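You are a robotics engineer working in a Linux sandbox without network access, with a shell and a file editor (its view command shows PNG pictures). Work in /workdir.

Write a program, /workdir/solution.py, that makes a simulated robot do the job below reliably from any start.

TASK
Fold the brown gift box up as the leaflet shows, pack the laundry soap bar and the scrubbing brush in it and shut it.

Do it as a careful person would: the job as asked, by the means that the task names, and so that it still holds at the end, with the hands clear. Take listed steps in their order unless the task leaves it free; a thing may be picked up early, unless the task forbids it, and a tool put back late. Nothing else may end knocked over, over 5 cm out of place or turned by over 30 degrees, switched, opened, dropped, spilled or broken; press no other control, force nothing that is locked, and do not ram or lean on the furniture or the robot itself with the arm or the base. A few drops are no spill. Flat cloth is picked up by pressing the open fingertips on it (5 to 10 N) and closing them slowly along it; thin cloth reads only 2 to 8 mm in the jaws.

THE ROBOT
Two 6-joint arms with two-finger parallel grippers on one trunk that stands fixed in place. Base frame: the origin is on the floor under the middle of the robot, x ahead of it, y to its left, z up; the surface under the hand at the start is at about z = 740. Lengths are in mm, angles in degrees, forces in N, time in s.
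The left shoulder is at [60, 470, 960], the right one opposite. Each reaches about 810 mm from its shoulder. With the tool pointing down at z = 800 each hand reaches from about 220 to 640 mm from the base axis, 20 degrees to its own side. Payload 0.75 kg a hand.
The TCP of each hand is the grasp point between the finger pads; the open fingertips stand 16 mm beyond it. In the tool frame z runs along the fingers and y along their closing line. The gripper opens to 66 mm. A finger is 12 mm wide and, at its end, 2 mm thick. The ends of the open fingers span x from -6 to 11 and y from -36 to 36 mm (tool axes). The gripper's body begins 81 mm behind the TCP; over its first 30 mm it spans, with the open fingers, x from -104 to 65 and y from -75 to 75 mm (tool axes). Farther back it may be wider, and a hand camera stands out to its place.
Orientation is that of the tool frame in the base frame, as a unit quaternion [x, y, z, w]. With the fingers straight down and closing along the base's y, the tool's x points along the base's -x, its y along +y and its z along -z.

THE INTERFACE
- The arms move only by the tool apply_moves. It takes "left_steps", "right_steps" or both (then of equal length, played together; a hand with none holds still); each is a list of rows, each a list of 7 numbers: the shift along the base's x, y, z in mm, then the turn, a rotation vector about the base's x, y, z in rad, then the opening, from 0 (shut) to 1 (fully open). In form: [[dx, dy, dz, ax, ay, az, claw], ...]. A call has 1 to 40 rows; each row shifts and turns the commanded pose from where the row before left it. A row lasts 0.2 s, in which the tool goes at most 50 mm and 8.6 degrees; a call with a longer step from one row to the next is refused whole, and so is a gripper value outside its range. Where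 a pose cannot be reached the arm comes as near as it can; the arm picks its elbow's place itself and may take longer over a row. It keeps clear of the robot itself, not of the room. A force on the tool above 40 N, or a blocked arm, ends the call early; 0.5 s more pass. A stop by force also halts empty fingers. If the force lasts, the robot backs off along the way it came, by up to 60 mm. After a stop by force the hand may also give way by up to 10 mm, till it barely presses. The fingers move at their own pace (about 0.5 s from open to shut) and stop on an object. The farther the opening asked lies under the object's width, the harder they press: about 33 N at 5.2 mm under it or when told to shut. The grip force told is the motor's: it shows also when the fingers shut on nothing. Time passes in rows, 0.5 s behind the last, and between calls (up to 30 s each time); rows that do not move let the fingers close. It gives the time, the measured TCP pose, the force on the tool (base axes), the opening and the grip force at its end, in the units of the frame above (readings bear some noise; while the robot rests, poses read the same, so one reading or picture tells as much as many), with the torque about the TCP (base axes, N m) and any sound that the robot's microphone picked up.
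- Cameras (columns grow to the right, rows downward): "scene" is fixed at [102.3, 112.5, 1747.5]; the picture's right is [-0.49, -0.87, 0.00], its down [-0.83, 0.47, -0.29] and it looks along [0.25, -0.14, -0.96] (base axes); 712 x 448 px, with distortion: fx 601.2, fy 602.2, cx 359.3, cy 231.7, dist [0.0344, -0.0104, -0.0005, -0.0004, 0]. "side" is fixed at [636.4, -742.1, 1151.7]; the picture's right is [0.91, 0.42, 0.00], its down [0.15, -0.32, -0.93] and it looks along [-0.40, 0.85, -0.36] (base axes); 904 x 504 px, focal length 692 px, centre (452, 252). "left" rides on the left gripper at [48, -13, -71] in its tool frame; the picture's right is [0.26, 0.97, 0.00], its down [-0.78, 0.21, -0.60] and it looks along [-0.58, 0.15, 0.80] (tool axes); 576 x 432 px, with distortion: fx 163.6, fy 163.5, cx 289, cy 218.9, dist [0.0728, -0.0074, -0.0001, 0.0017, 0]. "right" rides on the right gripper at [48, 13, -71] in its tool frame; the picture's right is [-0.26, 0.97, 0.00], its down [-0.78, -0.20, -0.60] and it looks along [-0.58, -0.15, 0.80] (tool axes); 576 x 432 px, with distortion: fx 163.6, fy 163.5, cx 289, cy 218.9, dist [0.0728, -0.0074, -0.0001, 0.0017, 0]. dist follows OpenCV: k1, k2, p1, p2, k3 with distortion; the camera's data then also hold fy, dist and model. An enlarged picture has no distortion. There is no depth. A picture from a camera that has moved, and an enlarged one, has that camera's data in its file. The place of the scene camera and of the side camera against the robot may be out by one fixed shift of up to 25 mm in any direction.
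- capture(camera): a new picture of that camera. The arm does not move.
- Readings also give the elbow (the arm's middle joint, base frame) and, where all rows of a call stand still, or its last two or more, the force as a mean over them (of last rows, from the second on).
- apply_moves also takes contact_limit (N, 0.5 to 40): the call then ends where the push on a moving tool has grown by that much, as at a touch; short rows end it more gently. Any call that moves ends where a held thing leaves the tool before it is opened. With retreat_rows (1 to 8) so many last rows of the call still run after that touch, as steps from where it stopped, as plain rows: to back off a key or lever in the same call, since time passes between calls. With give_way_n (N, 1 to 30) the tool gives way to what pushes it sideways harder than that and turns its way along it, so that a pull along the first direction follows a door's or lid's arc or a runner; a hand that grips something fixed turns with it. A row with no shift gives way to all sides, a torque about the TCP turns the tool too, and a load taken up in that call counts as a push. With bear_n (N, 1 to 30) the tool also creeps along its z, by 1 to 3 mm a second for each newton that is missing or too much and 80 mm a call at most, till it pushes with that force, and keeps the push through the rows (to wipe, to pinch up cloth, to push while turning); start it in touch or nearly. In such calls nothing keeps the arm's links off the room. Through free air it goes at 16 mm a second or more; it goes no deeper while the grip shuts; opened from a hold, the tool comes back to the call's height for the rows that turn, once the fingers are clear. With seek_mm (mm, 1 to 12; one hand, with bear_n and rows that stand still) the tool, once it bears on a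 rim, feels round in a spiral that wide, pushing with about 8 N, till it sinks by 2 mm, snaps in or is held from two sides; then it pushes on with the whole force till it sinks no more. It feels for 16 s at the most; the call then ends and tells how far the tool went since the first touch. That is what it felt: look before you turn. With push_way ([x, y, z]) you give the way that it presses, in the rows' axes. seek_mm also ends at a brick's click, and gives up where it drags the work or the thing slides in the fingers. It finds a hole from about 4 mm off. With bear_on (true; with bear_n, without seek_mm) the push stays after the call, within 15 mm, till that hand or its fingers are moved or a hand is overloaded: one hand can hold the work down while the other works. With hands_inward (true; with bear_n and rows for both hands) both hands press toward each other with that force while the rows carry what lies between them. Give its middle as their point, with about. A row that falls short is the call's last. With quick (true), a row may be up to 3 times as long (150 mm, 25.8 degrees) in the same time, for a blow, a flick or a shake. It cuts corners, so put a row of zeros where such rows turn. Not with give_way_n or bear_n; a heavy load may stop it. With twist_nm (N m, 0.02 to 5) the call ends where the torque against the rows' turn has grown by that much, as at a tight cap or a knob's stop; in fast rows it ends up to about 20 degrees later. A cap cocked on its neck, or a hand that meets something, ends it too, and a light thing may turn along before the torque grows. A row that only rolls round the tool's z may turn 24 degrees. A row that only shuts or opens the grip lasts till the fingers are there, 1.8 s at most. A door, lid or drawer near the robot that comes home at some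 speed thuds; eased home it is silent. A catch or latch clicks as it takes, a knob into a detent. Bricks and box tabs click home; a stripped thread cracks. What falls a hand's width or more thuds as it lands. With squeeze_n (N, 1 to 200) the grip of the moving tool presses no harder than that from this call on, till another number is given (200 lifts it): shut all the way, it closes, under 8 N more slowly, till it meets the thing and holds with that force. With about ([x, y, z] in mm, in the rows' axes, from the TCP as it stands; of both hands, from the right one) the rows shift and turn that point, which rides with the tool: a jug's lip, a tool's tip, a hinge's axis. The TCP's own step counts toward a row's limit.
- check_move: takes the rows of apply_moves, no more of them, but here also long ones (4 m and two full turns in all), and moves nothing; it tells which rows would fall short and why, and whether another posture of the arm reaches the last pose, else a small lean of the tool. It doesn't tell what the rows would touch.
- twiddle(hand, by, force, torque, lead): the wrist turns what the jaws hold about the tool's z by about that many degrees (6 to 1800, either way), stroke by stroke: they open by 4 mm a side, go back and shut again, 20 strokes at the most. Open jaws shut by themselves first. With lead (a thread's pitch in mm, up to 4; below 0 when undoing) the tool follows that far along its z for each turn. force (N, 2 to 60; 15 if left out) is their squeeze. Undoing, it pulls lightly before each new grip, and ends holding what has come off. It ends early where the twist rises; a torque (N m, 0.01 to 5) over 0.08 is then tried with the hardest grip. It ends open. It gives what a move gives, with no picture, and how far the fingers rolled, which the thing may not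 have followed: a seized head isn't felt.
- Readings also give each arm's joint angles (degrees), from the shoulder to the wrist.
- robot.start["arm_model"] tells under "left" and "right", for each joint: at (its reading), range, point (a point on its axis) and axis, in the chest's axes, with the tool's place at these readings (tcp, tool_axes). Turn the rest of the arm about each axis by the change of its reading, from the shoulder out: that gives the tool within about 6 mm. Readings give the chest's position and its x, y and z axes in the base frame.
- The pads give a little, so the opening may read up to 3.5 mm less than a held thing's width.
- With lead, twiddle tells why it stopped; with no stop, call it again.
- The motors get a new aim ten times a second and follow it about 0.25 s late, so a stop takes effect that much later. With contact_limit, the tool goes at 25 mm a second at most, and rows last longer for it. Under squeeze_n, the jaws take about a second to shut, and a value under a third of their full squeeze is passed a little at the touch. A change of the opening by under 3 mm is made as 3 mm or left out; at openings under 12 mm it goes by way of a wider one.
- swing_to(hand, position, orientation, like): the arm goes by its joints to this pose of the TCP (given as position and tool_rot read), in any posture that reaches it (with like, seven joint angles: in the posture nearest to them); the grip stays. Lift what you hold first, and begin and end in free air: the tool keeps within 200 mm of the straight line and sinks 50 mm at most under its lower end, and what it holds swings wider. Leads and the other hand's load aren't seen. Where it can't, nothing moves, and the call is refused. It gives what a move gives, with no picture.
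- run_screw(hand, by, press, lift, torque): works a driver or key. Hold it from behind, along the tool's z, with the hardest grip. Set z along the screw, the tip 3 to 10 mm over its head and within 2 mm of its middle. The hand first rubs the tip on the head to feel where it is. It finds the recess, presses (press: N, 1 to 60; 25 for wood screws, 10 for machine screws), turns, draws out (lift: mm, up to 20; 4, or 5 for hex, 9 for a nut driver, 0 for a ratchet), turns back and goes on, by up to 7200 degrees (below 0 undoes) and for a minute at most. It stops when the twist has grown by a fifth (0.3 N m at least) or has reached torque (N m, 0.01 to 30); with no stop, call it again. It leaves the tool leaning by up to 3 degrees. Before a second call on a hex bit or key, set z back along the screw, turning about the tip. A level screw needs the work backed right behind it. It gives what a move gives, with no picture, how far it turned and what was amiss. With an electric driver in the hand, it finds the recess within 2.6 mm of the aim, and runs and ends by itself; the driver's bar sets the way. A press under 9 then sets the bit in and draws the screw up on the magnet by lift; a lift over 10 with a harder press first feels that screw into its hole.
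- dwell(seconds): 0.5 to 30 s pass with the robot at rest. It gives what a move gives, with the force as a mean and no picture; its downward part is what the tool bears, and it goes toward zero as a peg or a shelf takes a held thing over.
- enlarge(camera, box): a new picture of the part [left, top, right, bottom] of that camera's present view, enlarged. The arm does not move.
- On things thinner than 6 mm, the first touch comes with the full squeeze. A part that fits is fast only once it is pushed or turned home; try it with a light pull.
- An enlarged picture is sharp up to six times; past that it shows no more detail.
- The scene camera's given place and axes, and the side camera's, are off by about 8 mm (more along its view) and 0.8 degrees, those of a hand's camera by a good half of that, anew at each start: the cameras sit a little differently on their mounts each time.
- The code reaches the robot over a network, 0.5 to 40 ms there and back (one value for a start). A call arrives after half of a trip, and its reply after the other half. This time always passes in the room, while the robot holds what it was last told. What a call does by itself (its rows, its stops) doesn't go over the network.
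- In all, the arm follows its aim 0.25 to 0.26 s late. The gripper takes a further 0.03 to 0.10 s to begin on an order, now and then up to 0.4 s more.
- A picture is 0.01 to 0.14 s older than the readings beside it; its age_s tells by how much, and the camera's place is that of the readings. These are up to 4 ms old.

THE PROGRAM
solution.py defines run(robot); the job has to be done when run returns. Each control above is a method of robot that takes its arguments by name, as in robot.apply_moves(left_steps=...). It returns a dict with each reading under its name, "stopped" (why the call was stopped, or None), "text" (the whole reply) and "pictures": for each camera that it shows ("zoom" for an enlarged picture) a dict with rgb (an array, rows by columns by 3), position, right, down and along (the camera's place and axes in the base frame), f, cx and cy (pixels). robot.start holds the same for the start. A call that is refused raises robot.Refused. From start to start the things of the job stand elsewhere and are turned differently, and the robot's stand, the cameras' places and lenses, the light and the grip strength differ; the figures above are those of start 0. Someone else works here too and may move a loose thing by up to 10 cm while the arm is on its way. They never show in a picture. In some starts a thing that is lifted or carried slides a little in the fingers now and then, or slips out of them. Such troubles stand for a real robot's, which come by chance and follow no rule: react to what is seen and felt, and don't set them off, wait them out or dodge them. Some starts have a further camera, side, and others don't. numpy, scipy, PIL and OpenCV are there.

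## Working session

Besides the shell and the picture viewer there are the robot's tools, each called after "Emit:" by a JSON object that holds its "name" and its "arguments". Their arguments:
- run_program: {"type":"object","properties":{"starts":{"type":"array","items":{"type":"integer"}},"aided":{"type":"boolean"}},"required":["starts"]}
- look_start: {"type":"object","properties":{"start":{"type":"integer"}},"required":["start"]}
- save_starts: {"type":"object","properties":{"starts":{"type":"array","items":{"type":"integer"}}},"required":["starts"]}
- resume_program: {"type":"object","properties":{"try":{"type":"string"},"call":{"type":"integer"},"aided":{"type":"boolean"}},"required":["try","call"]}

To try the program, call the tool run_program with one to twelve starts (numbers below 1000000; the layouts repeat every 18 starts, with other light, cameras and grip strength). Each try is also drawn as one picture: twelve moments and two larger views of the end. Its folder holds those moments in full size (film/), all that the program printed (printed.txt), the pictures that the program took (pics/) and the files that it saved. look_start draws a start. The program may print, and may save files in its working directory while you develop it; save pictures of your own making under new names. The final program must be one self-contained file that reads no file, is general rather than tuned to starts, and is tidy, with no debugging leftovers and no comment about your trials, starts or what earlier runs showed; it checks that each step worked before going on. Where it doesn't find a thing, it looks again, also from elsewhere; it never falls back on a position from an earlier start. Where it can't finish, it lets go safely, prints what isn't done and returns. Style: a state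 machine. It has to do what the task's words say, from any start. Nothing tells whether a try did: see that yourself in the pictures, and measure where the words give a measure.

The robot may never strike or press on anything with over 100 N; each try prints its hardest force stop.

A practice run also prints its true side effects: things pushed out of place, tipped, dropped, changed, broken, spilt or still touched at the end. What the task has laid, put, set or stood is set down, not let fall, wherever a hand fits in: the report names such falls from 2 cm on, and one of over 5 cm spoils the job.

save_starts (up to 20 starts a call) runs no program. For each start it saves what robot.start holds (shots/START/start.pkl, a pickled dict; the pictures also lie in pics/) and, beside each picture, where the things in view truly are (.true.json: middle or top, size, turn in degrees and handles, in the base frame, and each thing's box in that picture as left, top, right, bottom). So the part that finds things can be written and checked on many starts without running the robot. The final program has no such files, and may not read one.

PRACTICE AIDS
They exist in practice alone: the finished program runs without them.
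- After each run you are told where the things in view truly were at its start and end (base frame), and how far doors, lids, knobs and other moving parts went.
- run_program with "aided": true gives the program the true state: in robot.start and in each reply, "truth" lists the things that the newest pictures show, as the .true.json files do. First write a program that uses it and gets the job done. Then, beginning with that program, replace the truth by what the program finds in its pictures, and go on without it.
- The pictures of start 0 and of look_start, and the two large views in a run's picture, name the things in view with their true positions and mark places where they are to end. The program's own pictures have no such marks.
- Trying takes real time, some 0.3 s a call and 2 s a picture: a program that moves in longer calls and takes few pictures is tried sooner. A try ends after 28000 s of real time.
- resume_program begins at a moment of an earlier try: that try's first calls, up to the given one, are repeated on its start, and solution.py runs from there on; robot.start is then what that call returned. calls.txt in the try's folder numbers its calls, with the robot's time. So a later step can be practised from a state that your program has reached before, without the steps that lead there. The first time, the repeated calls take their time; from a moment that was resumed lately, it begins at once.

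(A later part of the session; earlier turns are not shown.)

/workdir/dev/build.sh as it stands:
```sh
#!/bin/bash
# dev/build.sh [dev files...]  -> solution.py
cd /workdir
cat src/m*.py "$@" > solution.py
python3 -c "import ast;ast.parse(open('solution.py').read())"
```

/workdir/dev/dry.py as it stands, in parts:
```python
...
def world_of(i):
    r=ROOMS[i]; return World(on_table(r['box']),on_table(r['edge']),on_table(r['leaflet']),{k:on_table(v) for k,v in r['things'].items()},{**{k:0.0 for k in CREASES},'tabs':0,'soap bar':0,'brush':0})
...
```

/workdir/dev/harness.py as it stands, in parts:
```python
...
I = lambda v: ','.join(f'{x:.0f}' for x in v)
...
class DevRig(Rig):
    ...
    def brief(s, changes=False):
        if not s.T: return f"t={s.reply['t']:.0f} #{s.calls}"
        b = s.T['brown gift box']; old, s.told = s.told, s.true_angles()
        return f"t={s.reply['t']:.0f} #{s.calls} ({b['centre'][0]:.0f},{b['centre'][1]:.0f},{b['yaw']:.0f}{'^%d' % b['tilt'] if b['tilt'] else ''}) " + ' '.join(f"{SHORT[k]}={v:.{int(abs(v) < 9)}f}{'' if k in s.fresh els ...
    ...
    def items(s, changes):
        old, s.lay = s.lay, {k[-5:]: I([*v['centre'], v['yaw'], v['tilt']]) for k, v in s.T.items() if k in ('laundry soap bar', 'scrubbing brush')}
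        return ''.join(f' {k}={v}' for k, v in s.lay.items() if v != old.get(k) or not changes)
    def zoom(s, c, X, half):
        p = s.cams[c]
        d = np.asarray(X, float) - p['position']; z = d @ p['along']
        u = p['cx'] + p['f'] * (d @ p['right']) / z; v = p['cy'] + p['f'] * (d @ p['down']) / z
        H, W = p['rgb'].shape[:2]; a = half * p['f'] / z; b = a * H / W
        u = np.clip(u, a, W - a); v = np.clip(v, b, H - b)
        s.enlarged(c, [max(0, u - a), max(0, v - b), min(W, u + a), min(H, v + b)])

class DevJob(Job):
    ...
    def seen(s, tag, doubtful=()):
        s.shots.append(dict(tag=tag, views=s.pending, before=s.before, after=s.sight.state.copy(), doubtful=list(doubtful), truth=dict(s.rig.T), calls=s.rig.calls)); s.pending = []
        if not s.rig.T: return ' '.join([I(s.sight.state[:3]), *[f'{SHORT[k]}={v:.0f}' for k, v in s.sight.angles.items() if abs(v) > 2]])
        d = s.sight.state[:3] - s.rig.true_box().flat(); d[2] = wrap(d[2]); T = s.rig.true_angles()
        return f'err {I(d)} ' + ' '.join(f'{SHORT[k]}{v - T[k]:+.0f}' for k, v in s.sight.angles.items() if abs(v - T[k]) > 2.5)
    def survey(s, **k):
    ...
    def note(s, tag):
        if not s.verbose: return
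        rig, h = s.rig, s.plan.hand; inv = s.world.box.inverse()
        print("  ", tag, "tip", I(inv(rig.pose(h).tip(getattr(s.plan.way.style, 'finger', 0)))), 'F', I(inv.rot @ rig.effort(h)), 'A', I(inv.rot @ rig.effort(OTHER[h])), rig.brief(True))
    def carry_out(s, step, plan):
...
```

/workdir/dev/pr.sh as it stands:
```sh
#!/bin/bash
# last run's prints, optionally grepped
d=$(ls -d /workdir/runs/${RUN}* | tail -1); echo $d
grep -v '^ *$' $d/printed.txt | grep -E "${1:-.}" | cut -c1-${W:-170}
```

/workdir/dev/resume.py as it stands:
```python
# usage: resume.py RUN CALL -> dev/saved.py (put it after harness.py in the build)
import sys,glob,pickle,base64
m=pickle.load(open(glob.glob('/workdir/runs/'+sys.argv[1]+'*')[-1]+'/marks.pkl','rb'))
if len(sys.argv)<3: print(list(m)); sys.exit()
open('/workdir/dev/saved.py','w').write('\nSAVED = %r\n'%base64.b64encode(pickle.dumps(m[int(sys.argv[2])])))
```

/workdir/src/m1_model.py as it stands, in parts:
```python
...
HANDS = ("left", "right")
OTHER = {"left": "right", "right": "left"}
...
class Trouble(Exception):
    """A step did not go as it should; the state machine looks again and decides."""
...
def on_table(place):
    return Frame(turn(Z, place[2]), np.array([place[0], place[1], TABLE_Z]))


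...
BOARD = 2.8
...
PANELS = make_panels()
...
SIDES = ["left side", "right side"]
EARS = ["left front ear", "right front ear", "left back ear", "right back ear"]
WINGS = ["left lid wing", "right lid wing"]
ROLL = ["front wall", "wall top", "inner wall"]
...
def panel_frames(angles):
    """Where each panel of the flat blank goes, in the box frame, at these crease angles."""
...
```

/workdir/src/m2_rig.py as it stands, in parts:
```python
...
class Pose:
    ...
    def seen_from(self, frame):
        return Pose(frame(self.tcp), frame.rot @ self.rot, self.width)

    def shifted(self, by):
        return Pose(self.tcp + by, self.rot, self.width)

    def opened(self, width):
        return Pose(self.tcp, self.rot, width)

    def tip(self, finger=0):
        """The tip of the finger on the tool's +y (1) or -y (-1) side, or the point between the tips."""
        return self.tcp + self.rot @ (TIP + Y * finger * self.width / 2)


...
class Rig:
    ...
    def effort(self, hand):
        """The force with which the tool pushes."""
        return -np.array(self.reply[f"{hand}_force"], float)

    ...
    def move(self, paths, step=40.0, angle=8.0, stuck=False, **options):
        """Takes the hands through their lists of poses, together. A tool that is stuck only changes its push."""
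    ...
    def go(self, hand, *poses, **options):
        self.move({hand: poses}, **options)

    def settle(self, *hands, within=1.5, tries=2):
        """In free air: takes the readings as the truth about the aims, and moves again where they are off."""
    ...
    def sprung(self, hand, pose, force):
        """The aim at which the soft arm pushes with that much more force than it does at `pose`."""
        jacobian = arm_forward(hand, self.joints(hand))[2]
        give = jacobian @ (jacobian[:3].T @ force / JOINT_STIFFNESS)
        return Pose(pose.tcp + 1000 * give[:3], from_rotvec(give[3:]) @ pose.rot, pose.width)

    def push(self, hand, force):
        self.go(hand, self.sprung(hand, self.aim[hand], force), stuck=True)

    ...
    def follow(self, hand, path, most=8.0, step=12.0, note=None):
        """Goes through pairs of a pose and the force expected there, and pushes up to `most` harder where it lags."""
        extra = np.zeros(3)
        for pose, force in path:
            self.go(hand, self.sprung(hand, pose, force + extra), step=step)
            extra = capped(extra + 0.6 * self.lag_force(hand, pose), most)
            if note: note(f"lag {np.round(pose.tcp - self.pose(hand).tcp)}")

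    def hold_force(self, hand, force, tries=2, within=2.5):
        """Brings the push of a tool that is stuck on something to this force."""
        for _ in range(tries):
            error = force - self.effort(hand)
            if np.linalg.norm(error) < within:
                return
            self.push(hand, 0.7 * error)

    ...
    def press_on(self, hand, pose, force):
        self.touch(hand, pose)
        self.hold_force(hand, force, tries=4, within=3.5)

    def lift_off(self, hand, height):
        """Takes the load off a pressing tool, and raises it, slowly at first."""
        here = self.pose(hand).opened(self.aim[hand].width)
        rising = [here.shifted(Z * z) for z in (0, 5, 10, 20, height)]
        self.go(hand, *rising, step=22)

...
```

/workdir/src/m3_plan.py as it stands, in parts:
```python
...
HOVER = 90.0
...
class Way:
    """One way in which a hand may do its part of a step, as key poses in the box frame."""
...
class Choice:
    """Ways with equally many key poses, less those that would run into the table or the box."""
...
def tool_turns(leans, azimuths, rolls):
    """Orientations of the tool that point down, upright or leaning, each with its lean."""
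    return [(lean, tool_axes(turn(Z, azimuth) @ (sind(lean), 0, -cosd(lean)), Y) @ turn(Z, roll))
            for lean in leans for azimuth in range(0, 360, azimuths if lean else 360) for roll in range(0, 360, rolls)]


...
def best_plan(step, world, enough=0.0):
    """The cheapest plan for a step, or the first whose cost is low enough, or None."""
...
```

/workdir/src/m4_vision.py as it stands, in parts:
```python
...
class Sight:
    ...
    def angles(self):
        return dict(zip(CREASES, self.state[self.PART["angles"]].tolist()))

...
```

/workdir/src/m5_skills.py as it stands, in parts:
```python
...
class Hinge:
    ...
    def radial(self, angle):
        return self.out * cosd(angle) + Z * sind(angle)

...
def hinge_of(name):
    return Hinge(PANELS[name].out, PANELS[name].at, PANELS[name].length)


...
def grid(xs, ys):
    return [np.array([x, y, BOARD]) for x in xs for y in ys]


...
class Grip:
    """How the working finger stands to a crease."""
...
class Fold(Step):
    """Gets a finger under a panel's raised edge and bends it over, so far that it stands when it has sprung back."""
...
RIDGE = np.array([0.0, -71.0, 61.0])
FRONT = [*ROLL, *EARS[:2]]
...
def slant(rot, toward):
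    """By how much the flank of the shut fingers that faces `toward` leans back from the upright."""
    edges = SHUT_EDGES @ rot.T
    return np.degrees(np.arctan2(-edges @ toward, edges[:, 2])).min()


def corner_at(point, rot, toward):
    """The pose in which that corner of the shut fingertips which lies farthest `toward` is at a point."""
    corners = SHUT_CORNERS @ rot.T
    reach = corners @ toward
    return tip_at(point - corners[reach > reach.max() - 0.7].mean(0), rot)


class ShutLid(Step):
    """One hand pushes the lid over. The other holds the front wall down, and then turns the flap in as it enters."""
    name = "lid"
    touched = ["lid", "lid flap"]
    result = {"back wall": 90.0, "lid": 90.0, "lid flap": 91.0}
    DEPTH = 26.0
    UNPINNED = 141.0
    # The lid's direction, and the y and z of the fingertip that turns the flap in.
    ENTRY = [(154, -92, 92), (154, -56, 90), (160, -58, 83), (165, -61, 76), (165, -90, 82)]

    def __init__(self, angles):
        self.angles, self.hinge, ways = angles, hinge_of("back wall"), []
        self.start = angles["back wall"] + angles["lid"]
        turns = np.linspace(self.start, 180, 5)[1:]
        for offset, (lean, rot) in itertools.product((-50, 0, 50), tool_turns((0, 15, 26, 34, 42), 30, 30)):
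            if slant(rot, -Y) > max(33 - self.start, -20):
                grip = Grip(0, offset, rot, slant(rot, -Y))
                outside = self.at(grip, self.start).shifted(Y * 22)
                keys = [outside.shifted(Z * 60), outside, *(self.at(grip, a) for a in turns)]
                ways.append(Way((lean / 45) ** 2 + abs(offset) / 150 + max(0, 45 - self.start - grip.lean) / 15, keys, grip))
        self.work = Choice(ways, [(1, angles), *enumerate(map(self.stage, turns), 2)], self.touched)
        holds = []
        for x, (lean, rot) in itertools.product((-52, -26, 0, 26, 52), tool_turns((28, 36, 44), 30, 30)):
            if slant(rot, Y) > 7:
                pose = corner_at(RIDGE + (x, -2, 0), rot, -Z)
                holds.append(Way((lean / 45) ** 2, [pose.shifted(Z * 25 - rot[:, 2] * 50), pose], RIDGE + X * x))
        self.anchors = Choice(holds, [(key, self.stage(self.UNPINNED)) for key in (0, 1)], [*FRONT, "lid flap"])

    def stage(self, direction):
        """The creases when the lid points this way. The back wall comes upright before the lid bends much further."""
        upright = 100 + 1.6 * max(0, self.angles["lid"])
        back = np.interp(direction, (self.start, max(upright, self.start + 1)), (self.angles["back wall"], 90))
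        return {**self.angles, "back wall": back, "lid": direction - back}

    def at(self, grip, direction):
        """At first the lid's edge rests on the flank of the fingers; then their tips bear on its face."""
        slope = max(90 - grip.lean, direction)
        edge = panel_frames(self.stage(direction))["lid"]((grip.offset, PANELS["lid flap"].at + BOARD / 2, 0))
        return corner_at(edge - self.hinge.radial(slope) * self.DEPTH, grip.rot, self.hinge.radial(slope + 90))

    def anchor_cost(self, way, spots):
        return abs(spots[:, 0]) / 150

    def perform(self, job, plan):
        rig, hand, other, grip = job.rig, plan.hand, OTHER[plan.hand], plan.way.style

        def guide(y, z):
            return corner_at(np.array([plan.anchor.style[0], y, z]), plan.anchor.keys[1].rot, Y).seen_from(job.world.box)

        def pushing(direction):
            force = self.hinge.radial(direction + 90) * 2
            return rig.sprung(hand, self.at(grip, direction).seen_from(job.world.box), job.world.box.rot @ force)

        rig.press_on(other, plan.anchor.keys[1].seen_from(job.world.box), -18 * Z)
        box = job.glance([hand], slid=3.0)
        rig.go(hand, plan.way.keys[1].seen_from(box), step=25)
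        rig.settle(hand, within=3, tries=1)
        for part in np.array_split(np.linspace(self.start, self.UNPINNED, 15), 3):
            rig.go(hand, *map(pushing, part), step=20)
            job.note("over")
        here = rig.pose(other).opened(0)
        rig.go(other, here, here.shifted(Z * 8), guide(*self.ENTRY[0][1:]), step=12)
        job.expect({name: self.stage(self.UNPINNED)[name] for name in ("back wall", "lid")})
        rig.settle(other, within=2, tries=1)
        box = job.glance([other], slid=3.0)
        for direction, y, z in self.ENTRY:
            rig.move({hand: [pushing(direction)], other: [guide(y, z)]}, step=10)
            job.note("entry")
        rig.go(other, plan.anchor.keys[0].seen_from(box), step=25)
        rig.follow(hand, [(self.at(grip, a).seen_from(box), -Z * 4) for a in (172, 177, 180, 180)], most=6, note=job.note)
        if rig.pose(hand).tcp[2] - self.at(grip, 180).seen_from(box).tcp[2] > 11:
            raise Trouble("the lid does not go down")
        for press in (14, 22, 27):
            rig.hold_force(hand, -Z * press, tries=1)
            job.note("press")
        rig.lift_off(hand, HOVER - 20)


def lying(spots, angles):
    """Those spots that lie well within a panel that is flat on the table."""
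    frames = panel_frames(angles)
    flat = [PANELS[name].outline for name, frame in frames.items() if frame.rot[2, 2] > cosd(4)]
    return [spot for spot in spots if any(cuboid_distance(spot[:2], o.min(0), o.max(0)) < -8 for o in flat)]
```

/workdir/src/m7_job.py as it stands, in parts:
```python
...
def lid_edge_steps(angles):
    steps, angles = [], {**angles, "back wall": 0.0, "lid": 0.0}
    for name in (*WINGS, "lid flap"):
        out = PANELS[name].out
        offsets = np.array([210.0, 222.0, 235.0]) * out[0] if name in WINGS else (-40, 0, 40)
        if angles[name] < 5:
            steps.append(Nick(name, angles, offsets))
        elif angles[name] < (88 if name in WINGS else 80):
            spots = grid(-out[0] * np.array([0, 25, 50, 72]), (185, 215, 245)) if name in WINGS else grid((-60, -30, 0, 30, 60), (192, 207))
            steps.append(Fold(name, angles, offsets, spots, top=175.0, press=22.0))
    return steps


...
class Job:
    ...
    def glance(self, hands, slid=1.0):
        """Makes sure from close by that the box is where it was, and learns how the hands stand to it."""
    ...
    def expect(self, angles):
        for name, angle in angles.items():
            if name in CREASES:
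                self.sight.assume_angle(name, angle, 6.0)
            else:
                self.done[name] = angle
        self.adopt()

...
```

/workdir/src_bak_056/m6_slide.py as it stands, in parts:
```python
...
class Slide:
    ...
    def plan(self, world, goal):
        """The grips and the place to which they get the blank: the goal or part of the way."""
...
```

```bash
cd /workdir
python3 - <<'EOF'
def sub(path, a, b):
    s=open(path).read(); assert s.count(a)==1, (path, a, s.count(a)); open(path,'w').write(s.replace(a,b))
K='src/m5_skills.py'; J='src/m7_job.py'
s=open(K).read(); i=s.index('class ShutLid(Step):'); j=s.index('def lying(spots')
s=s[:i]+'''class ShutLid(Step):
    """One hand pushes the lid over. The other holds the front wall down, and then turns the flap in as it enters.

    Only the flap's spring against the inner wall keeps the lid shut, so it is bent no further than it has to be.
    """
    name = "lid"
    touched = ["lid", "lid flap"]
    result = {"back wall": 90.0, "lid": 90.0, "lid flap": 90.0}
    DEPTH = 36.0
    UNPINNED, POISED, ENTERED = 139.0, 156.0, 164.0  # directions of the lid
    TUCKED = 104.0

    def __init__(self, angles):
        self.angles, self.hinge, ways = angles, hinge_of("back wall"), []
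        self.start = angles["back wall"] + angles["lid"]
        turns = np.linspace(self.start, 180, 5)[1:]
        for offset, (lean, rot) in itertools.product((-50, 0, 50), tool_turns((0, 15, 26, 34, 42), 30, 30)):
            if slant(rot, -Y) > max(33 - self.start, 95 - self.start - angles["lid flap"], -20):
                grip = Grip(0, offset, rot, slant(rot, -Y))
                outside = self.at(grip, self.start).shifted(Y * 22)
                keys = [outside.shifted(Z * 60), outside, *(self.at(grip, a) for a in turns)]
                ways.append(Way((lean / 45) ** 2 + abs(offset) / 150 + max(0, 45 - self.start - grip.lean) / 15, keys, grip))
        self.work = Choice(ways, [(1, angles), *enumerate(map(self.stage, turns), 2)], self.touched)
        holds = []
        for x, (lean, rot) in itertools.product((-48, -24, 0, 24, 48), tool_turns((28, 36, 44), 30, 30)):
            if slant(rot, Y) > 7:
                pose = corner_at(RIDGE + (x, -2, 0), rot, -Z)
                holds.append(Way((lean / 45) ** 2, [pose.shifted(Z * 45 - Y * 45), pose], RIDGE + X * x))
        self.anchors = Choice(holds, [(key, self.stage(self.UNPINNED)) for key in (0, 1)], [*FRONT, "lid flap"])

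    def stage(self, direction):
        """The creases when the lid points this way. The back wall comes upright before the lid bends much further."""
        upright = 100 + 1.6 * max(0, self.angles["lid"])
        back = np.interp(direction, (self.start, min(max(upright, self.start + 10), 135)), (self.angles["back wall"], 90))
        return {**self.angles, "back wall": back, "lid": direction - back}

    def at(self, grip, direction):
        """At first the lid's edge rests on the flank of the fingers; then their tips bear on its face."""
        slope = max(90 - grip.lean, direction)
        edge = panel_frames(self.stage(direction))["lid"]((grip.offset, PANELS["lid flap"].at + BOARD / 2, 0))
        depth = min(self.DEPTH, edge[2] - 12)
        return corner_at(edge - self.hinge.radial(slope) * depth, grip.rot, self.hinge.radial(slope + 90))

    def on_flap(self, hold, direction, angle, radius):
        """The pose in which the holding fingers bear on the flap at this angle, and their push."""
        flap = panel_frames({**self.stage(direction), "lid flap": angle})["lid flap"]
        pose = corner_at(flap((hold.style[0], PANELS["lid flap"].at + radius, 0)), hold.keys[1].rot, flap.rot[:, 2])
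        return pose, flap.rot @ (0, -2, 5) * np.interp(angle, (self.angles["lid flap"], self.TUCKED), (0, 1))

    def anchor_cost(self, way, spots):
        return abs(spots[:, 0]) / 100

    def pushing(self, job, plan, direction):
        box = job.world.box
        force = box.rot @ self.hinge.radial(direction + 90) * 2
        return job.rig.sprung(plan.hand, self.at(plan.way.style, direction).seen_from(box), force)

    def tucking(self, job, plan, direction, angle, radius):
        pose, force = self.on_flap(plan.anchor, direction, angle, radius)
        return job.rig.sprung(OTHER[plan.hand], pose.seen_from(job.world.box), job.world.box.rot @ force)

    def swing_over(self, job, plan):
        rig, hand, other = job.rig, plan.hand, OTHER[plan.hand]
        rig.press_on(other, plan.anchor.keys[1].seen_from(job.world.box), -18 * Z)
        box = job.glance([hand], slid=3.0)
        rig.go(hand, plan.way.keys[1].seen_from(box), step=25)
        rig.settle(hand, within=3, tries=1)
        rig.go(hand, *(self.pushing(job, plan, a) for a in np.linspace(self.start, self.UNPINNED, 15)), step=20)
        job.note("over")
        here, back = rig.pose(other).opened(0), plan.anchor.keys[0].seen_from(box)
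        rig.go(other, here, here.shifted(Z * 8), back.shifted(-Z * 25), back, step=14)
        rig.go(hand, *(self.pushing(job, plan, a) for a in np.linspace(self.UNPINNED, self.POISED, 3)), step=12)
        job.expect({name: self.stage(self.POISED)[name] for name in ("back wall", "lid")})

    def tuck_flap(self, job, plan):
        rig, hand, other = job.rig, plan.hand, OTHER[plan.hand]
        rig.settle(other, within=2, tries=1)
        box = job.glance([other], slid=3.0)
        job.note("poised")
        for angle in np.linspace(self.angles["lid flap"] - 10, self.TUCKED, 5):
            rig.go(other, self.tucking(job, plan, self.POISED, angle, 38), step=10)
            job.note("tuck")
        rig.move({hand: [self.pushing(job, plan, self.ENTERED)],
                  other: [self.tucking(job, plan, self.ENTERED, self.TUCKED - 1, 27)]}, step=8)
        for _ in range(5):
            job.note("entry")
            if rig.effort(hand)[2] > -8:
                break
            rig.push(other, box.rot @ Y * 4)
        else:
            raise Trouble("the flap does not go in")
        back = plan.anchor.keys[0].seen_from(box)
        rig.move({hand: [self.pushing(job, plan, self.ENTERED + 4)], other: [back.shifted(-Z * 25), back]}, step=14)

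    def perform(self, job, plan):
        rig, hand, grip = job.rig, plan.hand, plan.way.style
        self.swing_over(job, plan)
        self.tuck_flap(job, plan)
        box = job.world.box
        rig.follow(hand, [(self.at(grip, a).seen_from(box), -Z * 4) for a in (174, 180, 182)], most=6, note=job.note)
        if rig.pose(hand).tcp[2] - self.at(grip, 180).seen_from(box).tcp[2] > 9:
            raise Trouble("the lid does not go down")
        rig.hold_force(hand, -Z * 14)
        job.note("press")
        rig.lift_off(hand, HOVER - 20)


'''+s[j:]
open(K,'w').write(s)
sub(J,"""        elif angles[name] < (88 if name in WINGS else 80):
            spots = grid(-out[0] * np.array([0, 25, 50, 72]), (185, 215, 245)) if name in WINGS else grid((-60, -30, 0, 30, 60), (192, 207))
            steps.append(Fold(name, angles, offsets, spots, top=175.0, press=22.0))
""","""        elif name in WINGS and angles[name] < 88:
            spots = grid(-out[0] * np.array([0, 25, 50, 72]), (185, 215, 245))
            steps.append(Fold(name, angles, offsets, spots, top=175.0, press=22.0))
        elif angles[name] < 42:
            steps.append(Fold(name, angles, offsets, grid((-60, -30, 0, 30, 60), (192, 207, 222)), top=104.0, press=0.0))
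""")
EOF
cat > dev/t6.py <<'EOF'

def main(job):
    job.stage(lid_edge_steps, 14)
    job.stage(back_steps, 5)
    job.stage(pack_steps, 7)
    job.verbose = True
    try:
        job.stage(lid_steps, 1)
    except Trouble as e: print(e)
    job.rig.robot.dwell(seconds=10)
    job.rig.zoom('side', job.world.box((0, 0, 30)), 170)
    job.rig.zoom('scene', job.world.box((0, 0, 30)), 200)
EOF
cat > dev/q.py <<'EOF'
from dry import *
w=world_of(15); w.box=on_table((395,3,-37)); w.things={}
w.angles.update({k:90. for k in (*SIDES,*EARS,*ROLL)},tabs=1); w.angles.update({'back wall':26.,'lid flap':58.,**{k:94. for k in WINGS}})
t=time.time(); s=ShutLid(w.angles); p=best_plan(s,w); print(time.time()-t,p.cost,p.hand,p.way.style.offset,p.way.style.lean,p.anchor.style,p.anchor.keys[1].rot[:,2])
for a in (48,62,76,90,104): q,f=s.on_flap(p.anchor,156,a,38); print(a,q.tip(),f)
print(s.on_flap(p.anchor,164,103,27)[0].tip(), p.anchor.keys[0].tip())
EOF
timeout 100 python3 dev/q.py; python3 dev/resume.py 055 442 && dev/build.sh dev/harness.py dev/saved.py dev/t6.py && python3 -c "import solution" && echo built
```

```text
0.287259578704834 2.3537843352574805 left 0 15.271230419348779 [ 48. -71.  61.] [-0.3  0.5 -0.8]
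48 [ 48.4 -84.3 105.8] [ 0.  0. -0.]
62 [ 46.3 -90.1  91.9] [ 0.   0.4 -0.2]
76 [ 46.3 -83.8  85.1] [ 0.   2.  -0.6]
90 [ 47.  -76.   79.8] [ 0.   3.7 -0.1]
104 [ 47.  -67.3  76.8] [0.  5.3 1.1]
[ 47.  -68.9  68.4] [  48.4 -112.8  109.1]
built
```

Emit:
{"name": "resume_program", "arguments": {"try": "055_start15", "call": 442, "aided": true}}

```text
start 15: the program ran to its end; ended at 965 s after 283 calls; force stops 0; side effects: none; picture: runs/060_start15/film.png
truly, at the start (base frame, mm): brown gift box middle [398.0, 58.0, 741.0], turned 38.0 degrees; laundry soap bar middle [357.0, -330.0, 754.0], turned 12.0 degrees; brown gift box inside top [397.0, 60.0, 743.0], turned 38.0 degrees; scrubbing brush middle [336.0, -225.0, 755.0], turned 8.0 degrees; brown gift box back wall middle [333.0, 141.0, 741.0], turned to -0.0 degrees (shut 90.0, open 0.0); brown gift box left back ear middle [240.0, 65.0, 741.0], turned to 0.0 degrees (shut 90.0, open 0.0); brown gift box left side middle [303.0, -16.0, 741.0], turned to 0.0 degrees (shut 90.0, open 0.0); brown gift box lid middle [271.0, 220.0, 741.0], turned to -0.0 degrees (shut 90.0, open 0.0); brown gift box right back ear middle [429.0, 213.0, 741.0], turned to 0.0 degrees (shut 90.0, open 0.0); brown gift box right side middle [493.0, 133.0, 741.0], turned to -0.0 degrees (shut 90.0, open 0.0); brown gift box left lid wing middle [184.0, 156.0, 741.0], turned to 0.0 degrees (shut 90.0, open 0.0); brown gift box left front ear middle [367.0, -96.0, 741.0], turned to -0.0 degrees (shut 90.0, open 0.0); brown gift box front wall middle [463.0, -24.0, 741.0], turned to -0.0 degrees (shut 90.0, open 0.0); brown gift box right lid wing middle [355.0, 290.0, 741.0], turned to 0.0 degrees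 (shut 90.0, open 0.0); brown gift box wall top middle [483.0, -50.0, 741.0], turned to -0.0 degrees (shut 90.0, open 0.0); brown gift box right front ear middle [556.0, 52.0, 741.0], turned to -0.0 degrees (shut 90.0, open 0.0)
truly, at the end (base frame, mm): brown gift box middle [396.0, 10.0, 741.0], turned -26.0 degrees; laundry soap bar middle [430.0, -1.0, 757.0], turned 61.0 degrees; brown gift box inside top [397.0, 12.0, 743.0], turned -26.0 degrees; scrubbing brush middle [373.0, 36.0, 758.0], turned -116.0 degrees; brown gift box left lid wing middle [355.0, 120.0, 855.0], turned to 92.8 degrees (shut 90.0, open 0.0); brown gift box lid flap middle [431.0, 80.0, 946.0], turned to 21.6 degrees (shut 90.0, open 0.0); brown gift box lid middle [441.0, 102.0, 855.0], turned to 50.1 degrees (shut 90.0, open 0.0); brown gift box wall top middle [363.0, -55.0, 799.0], turned to 88.9 degrees (shut 90.0, open 0.0); brown gift box left back ear middle [373.0, 104.0, 770.0], turned to 89.8 degrees (shut 90.0, open 0.0); brown gift box left side middle [314.0, 51.0, 770.0], turned to 89.8 degrees (shut 90.0, open 0.0); brown gift box front wall middle [362.0, -58.0, 770.0], turned to 89.5 degrees (shut 90.0, open 0.0); brown gift box left front ear middle [308.0, -28.0, 770.0], turned to 89.6 degrees (shut 90.0, open 0.0); brown gift box inner wall middle [365.0, -52.0, 771.0], turned to 90.4 degrees (shut 90.0, open 0.0); brown gift box right front ear middle [419.0, -83.0, 770.0], turned to 89.6 degrees (shut 90.0, open 0.0); brown gift box back wall middle [439.0, 96.0, 763.0], turned to 49.4 degrees (shut 90.0, open 0.0); brown gift box right lid wing middle [508.0, 44.0, 855.0], turned to 94.8 degrees (shut 90.0, open 0.0)
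truly, parts that move: brown gift box back wall turns from 90 (shut) to 0 (open) degrees: -0 at the start, -1.1 to 90.5 on the way, 49.4 at the end; brown gift box left back ear turns from 90 (shut) to 0 (open) degrees: 0 at the start, 0 to 92.3 on the way, 89.8 at the end; brown gift box left side turns from 90 (shut) to 0 (open) degrees: 0 at the start, 0 to 89.8 on the way, 89.8 at the end; brown gift box lid turns from 90 (shut) to 0 (open) degrees: -0 at the start, -0.7 to 88.2 on the way, 50.1 at the end; brown gift box right back ear turns from 90 (shut) to 0 (open) degrees: 0 at the start, 0 to 97.4 on the way, 88.7 at the end; brown gift box right side turns from 90 (shut) to 0 (open) degrees: -0 at the start, -0 to 89.2 on the way, 89.2 at the end; brown gift box left lid wing turns from 90 (shut) to 0 (open) degrees: 0 at the start, 0 to 172 on the way, 92.8 at the end; brown gift box left front ear turns from 90 (shut) to 0 (open) degrees: -0 at the start, -0 to 89.6 on the way, 89.6 at the end
```

```bash
cd /workdir && W=200 dev/pr.sh | sed 's/fw=90 wt=89 iw=90//'
```

```text
/workdir/runs/060_start15
   NOTE taken
== Nick lid flap left cost 0.0
   done t=584 #465 (378,36,-20) fw=90 wt=90 iw=89 lf=14 ls=89 lbe=91 rs=89 rbe=97 p bar=357,-330,754,12,0 brush=336,-225,755,8,0 | err -4,-3,0 lfe+95 rfe+92
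== Nick left lid wing left cost 1.3
   done t=615 #487 (378,36,-20) llw=11 | err -2,-4,-0 lfe+95 llw-3 rfe+93
== Move to 547,-120,45 cpu 30
== Carry box right cost 0.6
   done t=659 #498 (547,-119,45) wt=89 iw=90 lfe=90 | err -3,-4,-0 lfe+4 llw-3 rfe+93
== Nick right lid wing left cost 1.3
   done t=686 #520 (548,-116,44) rfe=90? rlw=1.0 | err -3,-4,1 lfe+4 rs+3 rfe+3
== Nick right lid wing left cost 1.3
   done t=718 #545 (548,-117,45) rlw=16 | err -3,-4,-0 lfe+4 rs+3 rfe+3
== Fold right lid wing left cost 0.3
   done t=753 #575 (549,-115,44) rlw=95 | err -2,-4,0 lfe+3 rs+3 rfe+3
== Fold lid flap left cost 2.0
   done t=781 #599 (550,-114,44) lf=51 | err -1,-4,-0 lfe+3 rs+3 rfe+3
== Fold left lid wing right cost 2.3
   done t=816 #629 (554,-112,44) llw=95 | err -1,-3,-0 lfe+3 rs+3 rfe+3
== Move to 390,0,324 cpu 50
== Carry box right cost 0.4
   done t=840 #641 (393,4,-36)  | err -1,-4,-0 lfe+4 rfe+4
== RaiseBack back wall left cost 1.1
   done t=868 #657 (397,9,-37) bw=26 llw=93 | err -1,-5,0 lfe+5 rfe+4
== Pack brush right cost 1.0
   spot 332,-232,6 true 336,-225,755,8
   done t=894 #675 (397,9,-37)  brush=380,37,758,-125,0 | err -1,-4,0 lfe+5 rfe+5
== Pack soap bar right cost 1.4
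   spot 348,-336,15 true 357,-330,754,12
   done t=916 #692 (397,9,-37)  p bar=428,-7,757,51,0 brush=378,38,758,-126,0 | err -1,-3,0 lfe+5 rfe+5 rbe+4
== ShutLid lid left cost 3.1 z -0,-7,-7 tip -50,272,49 anchor 48,-71,61 -3,5,-8
   glance err -1,-4,-0 lfe+5 rfe+5 rbe+4
   glance err -2,-5,0 lfe+5 rfe+5 rbe+4
   over tip -49,1,128 F 0,-2,-3 A -0,2,-18 t=933 #702 (397,10,-37) fw=90 bw=90 l=49 lf=47 brush=379,39,759,-126,0
   glance err -1,-5,-4 bw+3 l-4 lf+10 lfe+5 rfe+5 rbe+4
   poised tip -50,-19,106 F 0,-1,-4 A 0,-1,4 t=937 #705 (392,5,-34) fw=90 l=66 lf=40 p bar=424,-10,757,54,0 brush=373,34,758,-123,0
   tuck tip -50,-20,106 F -1,-1,-3 A 1,4,-2 t=938 #706 (392,5,-34) 
   tuck tip -51,-21,105 F -0,1,-2 A -1,-1,-2 t=939 #707 (392,5,-34) l=67 lf=51
   tuck tip -51,-21,104 F 0,-0,-2 A 1,5,-2 t=940 #708 (392,5,-34) lf=65
   tuck tip -51,-21,104 F 0,-2,-2 A -0,6,-1 t=941 #709 (393,8,-32) bw=89 l=69 lf=74 p bar=426,-7,757,56,0 brush=373,36,758,-122,0
   tuck tip -51,-21,104 F 0,-1,-2 A 1,6,-2 t=942 #710 (395,14,-28) bw=88 l=71 p bar=428,2,757,60,0 brush=372,40,758,-117,0
   entry tip -50,-28,92 F 6,-2,-3 A 1,3,-2 t=943 #711 (395,14,-27) bw=90 l=77 lf=63 brush=372,41,758,-117,0
   lag [-1. -4.  2.] tip -51,-32,73 F -1,-0,-6 A 0,-0,3 t=946 #713 (395,14,-27) bw=90 l=86 lf=34
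   lag [-3.  0. -6.] tip -47,-35,70 F 11,-3,-14 A 0,-1,4 t=946 #714 (396,11,-26) l=88 lf=12 p bar=429,-1,757,61,0 brush=373,37,758,-116,0
   lag [-3.  1. -9.] tip -47,-35,69 F 5,-6,-19 A 0,-1,2 t=947 #715 (396,10,-26) lf=2.0 p bar=430,-1,757,61,0 brush=373,36,758,-116,0
   press tip -47,-35,69 F -0,-1,-16 A 0,-2,3 t=948 #717 (396,10,-26) lbe=92
   done t=954 #722 (396,10,-26)  bw=49 l=50 lf=22 ls=90 lfe=90? lbe=90 llw=93 rs=89 rfe=90? rbe=89 rlw=95 p bar=430,-1,757,61,0 brush=373,36,758,-116,0 | err -0,-3,-1 lfe+5 rfe+5 rbe+
too many steps
END t=954 #724 (396,10,-26)  bw=49 l=50 lf=22 ls=90 lfe=90 lbe=90 llw=93 rs=89? rfe=90 rbe=89? rlw=95 p bar=430,-1,757,61,0 brush=373,36,758,-116,0
```

```bash
cd /workdir
python3 - <<'EOF'
K='src/m5_skills.py'
s=open(K).read(); i=s.index('class ShutLid(Step):'); j=s.index('def lying(spots')
s=s[:i]+'''class ShutLid(Step):
    """One hand pushes the lid over and then backs the box. The other holds the box down and then turns the flap in.

    Only the flap's spring against the inner wall keeps the lid shut, so it is bent no further than it has to be.
    """
    name = "lid"
    touched = ["lid", "lid flap", "back wall"]
    result = {"back wall": 90.0, "lid": 90.0, "lid flap": 90.0}
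    UNPINNED, POISED, ENTERED = 130.0, 152.0, 165.0  # directions of the lid
    TUCKED = 102.0

    def __init__(self, angles):
        self.angles, self.hinge, ways = angles, hinge_of("back wall"), []
        self.start = min(angles["back wall"] + angles["lid"], self.UNPINNED - 5)
        turns = np.linspace(self.start, self.POISED, 4)[1:]
        for offset, (lean, rot) in itertools.product((-40, 0, 40), tool_turns((26, 34, 42), 30, 30)):
            if slant(rot, -Y) > max(33 - self.start, 95 - self.start - angles["lid flap"], 6):
                grip = Grip(0, offset, rot, slant(rot, -Y))
                outside = self.on_lid(grip, self.start).shifted(Y * 22)
                keys = [outside.shifted(Z * 60), outside, *(self.on_lid(grip, a) for a in turns),
                        self.behind(grip, 0.0), self.on_lid(grip, 180, 70)]
                ways.append(Way((lean / 45) ** 2 + abs(offset) / 60 + max(0, 42 - self.start - grip.lean) / 15, keys, grip))
        self.work = Choice(ways, [(1, angles), *enumerate(map(self.stage, (*turns, self.POISED, 180)), 2)], self.touched)
        holds = []
        for x, (lean, rot) in itertools.product((-44, -22, 0, 22, 44), tool_turns((28, 36, 44), 30, 30)):
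            if slant(rot, Y) > 5:
                pose = corner_at(RIDGE + (x, -2, 0), rot, -Z)
                holds.append(Way((lean / 45) ** 2, [pose.shifted((0, -55, 45)), pose], RIDGE + X * x))
        self.anchors = Choice(holds, [(0, self.stage(self.POISED)), (1, self.stage(self.UNPINNED))], FRONT)

    def stage(self, direction):
        """The creases when the lid points this way. The back wall comes upright before the lid bends much further."""
        upright = min(max(100 + 1.6 * self.angles["lid"], 100, self.start + 5), 135)
        back = np.interp(direction, (self.start, upright), (self.angles["back wall"], 90))
        return {**self.angles, "back wall": back, "lid": direction - back}

    def on_lid(self, grip, direction, depth=36.0):
        """At first the lid's edge rests on the flank of the fingers; then their tips bear on its face."""
        slope = max(90 - grip.lean, direction)
        edge = panel_frames(self.stage(direction))["lid"]((grip.offset, PANELS["lid flap"].at + BOARD / 2, 0))
        if direction < 90:
            depth = min(depth, edge[2] - 12)
        return corner_at(edge - self.hinge.radial(slope) * depth, grip.rot, self.hinge.radial(slope + 90))

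    def behind(self, grip, x):
        return corner_at(np.array([x, PANELS["back wall"].at + BOARD / 2, 42]), grip.rot, -Y)

    def on_flap(self, hold, direction, angle):
        """The pose in which the holding fingers bear on the flap at this angle, and their push."""
        flap = panel_frames({**self.stage(direction), "lid flap": angle})["lid flap"]
        pose = corner_at(flap((hold.style[0], PANELS["lid flap"].at + 29, 0)), hold.keys[1].rot, flap.rot[:, 2])
        return pose, flap.rot[:, 2] * np.interp(angle - self.angles["lid flap"], (0, 5, 50), (0, 2, 6))

    def anchor_cost(self, way, spots):
        return abs(spots[:, 0]) / 80

    def pressing(self, job, hand, pose, force):
        return job.rig.sprung(hand, pose.seen_from(job.world.box), job.world.box.rot @ force)

    def pushing(self, job, plan, direction, depth=36.0):
        return self.pressing(job, plan.hand, self.on_lid(plan.way.style, direction, depth), self.hinge.radial(direction + 90) * 2)

    def swing_over(self, job, plan):
        rig, hand, other = job.rig, plan.hand, OTHER[plan.hand]
        rig.press_on(other, plan.anchor.keys[1].seen_from(job.world.box), -18 * Z)
        box = job.glance([hand], slid=3.0)
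        rig.go(hand, plan.way.keys[1].seen_from(box), step=25)
        rig.settle(hand, within=3, tries=1)
        rig.go(hand, *(self.pushing(job, plan, a) for a in np.linspace(self.start, self.UNPINNED, 14)), step=20)
        job.note("over")
        here, back = rig.pose(other).opened(0), plan.anchor.keys[0].seen_from(box)
        rig.go(other, here, here.shifted(Z * 8), back, step=14)
        rig.go(hand, *(self.pushing(job, plan, a) for a in np.linspace(self.UNPINNED, self.POISED, 4)), step=12)
        job.expect({name: self.stage(self.POISED)[name] for name in ("back wall", "lid")})

    def hand_over(self, job, plan):
        """The holding fingers take the lid over by its flap, and the pushing ones go round behind the back wall."""
        rig, hand, other, rest = job.rig, plan.hand, OTHER[plan.hand], self.angles["lid flap"]
        rig.settle(other, within=2, tries=1)
        box = job.glance([other], slid=4.0)
        job.note("poised")
        rig.go(other, *(self.pressing(job, other, *self.on_flap(plan.anchor, self.POISED, rest + more)) for more in (-30, -10, 8)), step=10)
        job.note("on flap")
        behind = self.behind(plan.way.style, plan.anchor.style[0]).seen_from(box)
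        rig.go(hand, rig.aim[hand].shifted(box.rot @ (0, 15, 22)), behind.shifted(box.rot @ (0, 26, 60)),
               behind.shifted(box.rot @ (0, 22, 0)), step=25)
        rig.settle(hand, within=2, tries=1)
        job.note("behind")

    def tuck_flap(self, job, plan):
        rig, hand, other = job.rig, plan.hand, OTHER[plan.hand]
        job.expect({"back wall": 86.0, "lid": self.POISED - 86, "lid flap": self.angles["lid flap"] + 6})
        job.glance(HANDS, slid=3.0)
        behind = self.behind(plan.way.style, plan.anchor.style[0])
        rig.go(hand, self.pressing(job, hand, behind, -Y * 2), step=10)
        job.note("backed")
        for angle in np.linspace(self.angles["lid flap"] + 8, self.TUCKED, 4)[1:]:
            pose, force = self.on_flap(plan.anchor, self.POISED, angle)
            rig.move({other: [self.pressing(job, other, pose, force)], hand: [self.pressing(job, hand, behind, -force * Y)]}, step=8)
            job.note("tuck")
        job.expect({"back wall": 90.0, "lid": self.POISED - 90, "lid flap": self.TUCKED})
        box = job.glance([other], slid=3.0)
        for direction in (self.POISED, 158, self.ENTERED):
            pose, force = self.on_flap(plan.anchor, direction, self.TUCKED)
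            rig.follow(other, [(pose.seen_from(box), box.rot @ force)] * 2, most=5, step=8, note=job.note)

    def press_home(self, job, plan):
        rig, hand, other, grip, box = job.rig, plan.hand, OTHER[plan.hand], plan.way.style, job.world.box
        here, above = rig.pose(hand).opened(0), self.on_lid(grip, self.POISED, 70).seen_from(box).shifted(Z * 8)
        rig.go(hand, here.shifted(box.rot @ (0, 14, 0)), here.shifted(box.rot @ (0, 14, 60)), above, step=25)
        job.note("returned")
        rig.go(hand, *(self.pushing(job, plan, a, 70) for a in (160, 166, 172)), step=8)
        job.note("pushed")
        here, back = rig.pose(other).opened(0), plan.anchor.keys[0].seen_from(box)
        rig.go(other, here.shifted(box.rot @ (0, -20, 8)), back, step=14)
        job.note("left")
        rig.follow(hand, [(self.on_lid(grip, a, 70).seen_from(box), -Z * 6) for a in (178, 182, 182)], most=6, note=job.note)
        if rig.pose(hand).tcp[2] - plan.way.keys[-1].seen_from(box).tcp[2] > 6:
            raise Trouble("the lid does not go down")
        rig.hold_force(hand, -Z * 16)
        job.note("press")
        rig.lift_off(hand, HOVER - 20)

    def perform(self, job, plan):
        for phase in (self.swing_over, self.hand_over, self.tuck_flap, self.press_home):
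            phase(job, plan)


'''+s[j:]
open(K,'w').write(s)
H='dev/harness.py'; s=open(H).read()
s=s.replace("""'A', I(inv.rot @ rig.effort(OTHER[h])), rig.brief(True))""","""'A', I(inv(rig.pose(OTHER[h]).tip())), 'F', I(inv.rot @ rig.effort(OTHER[h])), rig.brief(True).split(' p bar')[0])""")
s=s.replace("for k, v in s.sight.angles.items() if abs(v - T[k]) > 2.5)","for k, v in s.sight.angles.items() if abs(v - T[k]) > 3.5 and k in s.rig.fresh)")
open(H,'w').write(s)
EOF
cat > dev/t6.py <<'EOF'

def main(job):
    job.verbose = True
    try:
        job.stage(lid_steps, 1)
    except Trouble as e: print(e)
    job.rig.robot.dwell(seconds=20)
    job.rig.zoom('side', job.world.box((0, 0, 30)), 170)
    job.rig.zoom('scene', job.world.box((0, 0, 30)), 200)
EOF
cat > dev/q.py <<'EOF'
from dry import *
w=world_of(15); w.box=on_table((396,5,-37)); w.things={}
w.angles.update({k:90. for k in (*SIDES,*EARS,*ROLL)},tabs=1); w.angles.update({'back wall':26.,'lid flap':51.,**{k:94. for k in WINGS}})
t=time.time(); s=ShutLid(w.angles); p=best_plan(s,w); print(time.time()-t,p.cost,p.hand,p.way.style.offset,p.way.style.lean,p.way.keys[1].rot[:,2],p.anchor.style,p.anchor.keys[1].rot[:,2])
for d,a in ((152,21),(152,41),(152,59),(152,73),(152,88),(152,102),(158,102),(165,102)): q,f=s.on_flap(p.anchor,d,a); print(d,a,q.tip(),f)
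print([k.tip() for k in p.way.keys])
EOF
timeout 100 python3 dev/q.py; python3 dev/resume.py 060 692 && dev/build.sh dev/harness.py dev/saved.py dev/t6.py && python3 -c "import solution" && echo built
```

```text
0.13264060020446777 3.723399099219669 left -40 23.22196677755446 [-0.  -0.7 -0.7] [ 22. -71.  61.] [-0.3  0.5 -0.8]
152 21 [ 22.4 -73.2 133.9] [ 0. -0. -0.]
152 41 [ 22.4 -73.2 123.8] [ 0.  0. -0.]
152 59 [ 20.5 -77.9 111. ] [ 0.   1.2 -1.9]
152 73 [ 20.3 -76.4 103.7] [ 0.   2.5 -2.5]
152 88 [ 21.  -70.6  98.5] [ 0.   4.2 -2.4]
152 102 [ 21.  -64.3  95.5] [ 0.   5.8 -1.7]
158 102 [ 21.  -67.7  81.1] [ 0.   5.9 -1. ]
165 102 [ 21.  -69.7  64. ] [ 0.   6.  -0.3]
[array([-40. , 270.7, 111.5]), array([-40. , 270.7,  51.5]), array([-40. , 149.5, 148.1]), array([-40. ,  45.2, 157. ]), array([-40. , -23. , 114.8]), array([-0. , 82.4, 38. ]), array([-40. ,  -2.4,  64.1])]
built
```

```bash
cd /workdir && sed -i 's/UNPINNED, POISED, ENTERED = 130.0, 152.0, 165.0/UNPINNED, POISED, ENTERED = 130.0, 152.0, 163.5/' src/m5_skills.py && dev/build.sh dev/harness.py dev/saved.py dev/t6.py && echo ok
```

```text
ok
```

Emit:
{"name": "resume_program", "arguments": {"try": "060_start15", "call": 692, "aided": true}}

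```text
start 15: the program ran to its end; ended at 988 s after 43 calls; force stops 1, the hardest at 45 N; side effects: none; picture: runs/061_start15/film.png
truly, at the start (base frame, mm): brown gift box middle [398.0, 58.0, 741.0], turned 38.0 degrees; laundry soap bar middle [357.0, -330.0, 754.0], turned 12.0 degrees; brown gift box inside top [397.0, 60.0, 743.0], turned 38.0 degrees; scrubbing brush middle [336.0, -225.0, 755.0], turned 8.0 degrees; brown gift box back wall middle [333.0, 141.0, 741.0], turned to -0.0 degrees (shut 90.0, open 0.0); brown gift box left back ear middle [240.0, 65.0, 741.0], turned to 0.0 degrees (shut 90.0, open 0.0); brown gift box left side middle [303.0, -16.0, 741.0], turned to 0.0 degrees (shut 90.0, open 0.0); brown gift box lid middle [271.0, 220.0, 741.0], turned to -0.0 degrees (shut 90.0, open 0.0); brown gift box right back ear middle [429.0, 213.0, 741.0], turned to 0.0 degrees (shut 90.0, open 0.0); brown gift box right side middle [493.0, 133.0, 741.0], turned to -0.0 degrees (shut 90.0, open 0.0); brown gift box left lid wing middle [184.0, 156.0, 741.0], turned to 0.0 degrees (shut 90.0, open 0.0); brown gift box left front ear middle [367.0, -96.0, 741.0], turned to -0.0 degrees (shut 90.0, open 0.0); brown gift box front wall middle [463.0, -24.0, 741.0], turned to -0.0 degrees (shut 90.0, open 0.0); brown gift box right lid wing middle [355.0, 290.0, 741.0], turned to 0.0 degrees (shut 90.0, open 0.0); brown gift box wall top middle [483.0, -50.0, 741.0], turned to -0.0 degrees (shut 90.0, open 0.0); brown gift box right front ear middle [556.0, 52.0, 741.0], turned to -0.0 degrees (shut 90.0, open 0.0)
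truly, at the end (base frame, mm): brown gift box middle [363.0, -37.0, 741.0], turned -28.0 degrees; laundry soap bar middle [400.0, -45.0, 757.0], turned 62.0 degrees; brown gift box inside top [364.0, -36.0, 743.0], turned -28.0 degrees; scrubbing brush middle [343.0, -7.0, 758.0], turned -116.0 degrees; brown gift box left lid wing middle [334.0, 93.0, 861.0], turned to 91.7 degrees (shut 90.0, open 0.0); brown gift box wall top middle [329.0, -102.0, 799.0], turned to 88.8 degrees (shut 90.0, open 0.0); brown gift box lid flap middle [417.0, 65.0, 944.0], turned to 48.9 degrees (shut 90.0, open 0.0); brown gift box front wall middle [328.0, -105.0, 770.0], turned to 89.5 degrees (shut 90.0, open 0.0); brown gift box inner wall middle [331.0, -99.0, 771.0], turned to 90.5 degrees (shut 90.0, open 0.0); brown gift box lid middle [420.0, 72.0, 855.0], turned to 35.5 degrees (shut 90.0, open 0.0); brown gift box left back ear middle [342.0, 57.0, 770.0], turned to 89.5 degrees (shut 90.0, open 0.0); brown gift box left side middle [282.0, 5.0, 770.0], turned to 89.8 degrees (shut 90.0, open 0.0); brown gift box right side middle [444.0, -80.0, 770.0], turned to 90.3 degrees (shut 90.0, open 0.0); brown gift box back wall middle [408.0, 48.0, 763.0], turned to 48.0 degrees (shut 90.0, open 0.0); brown gift box right lid wing middle [486.0, 14.0, 861.0], turned to 94.9 degrees (shut 90.0, open 0.0); brown gift box right back ear middle [452.0, -1.0, 770.0], turned to 89.5 degrees (shut 90.0, open 0.0)
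truly, parts that move: brown gift box back wall turns from 90 (shut) to 0 (open) degrees: -0 at the start, -1.1 to 90.5 on the way, 48 at the end; brown gift box left back ear turns from 90 (shut) to 0 (open) degrees: 0 at the start, 0 to 93.8 on the way, 89.5 at the end; brown gift box left side turns from 90 (shut) to 0 (open) degrees: 0 at the start, 0 to 89.8 on the way, 89.8 at the end; brown gift box lid turns from 90 (shut) to 0 (open) degrees: -0 at the start, -0.7 to 65.7 on the way, 35.5 at the end; brown gift box right back ear turns from 90 (shut) to 0 (open) degrees: 0 at the start, 0 to 98.9 on the way, 89.5 at the end; brown gift box right side turns from 90 (shut) to 0 (open) degrees: -0 at the start, -0 to 90.3 on the way, 90.3 at the end; brown gift box left lid wing turns from 90 (shut) to 0 (open) degrees: 0 at the start, 0 to 172 on the way, 91.7 at the end; brown gift box left front ear turns from 90 (shut) to 0 (open) degrees: -0 at the start, -0 to -0 on the way, -0 at the end
```

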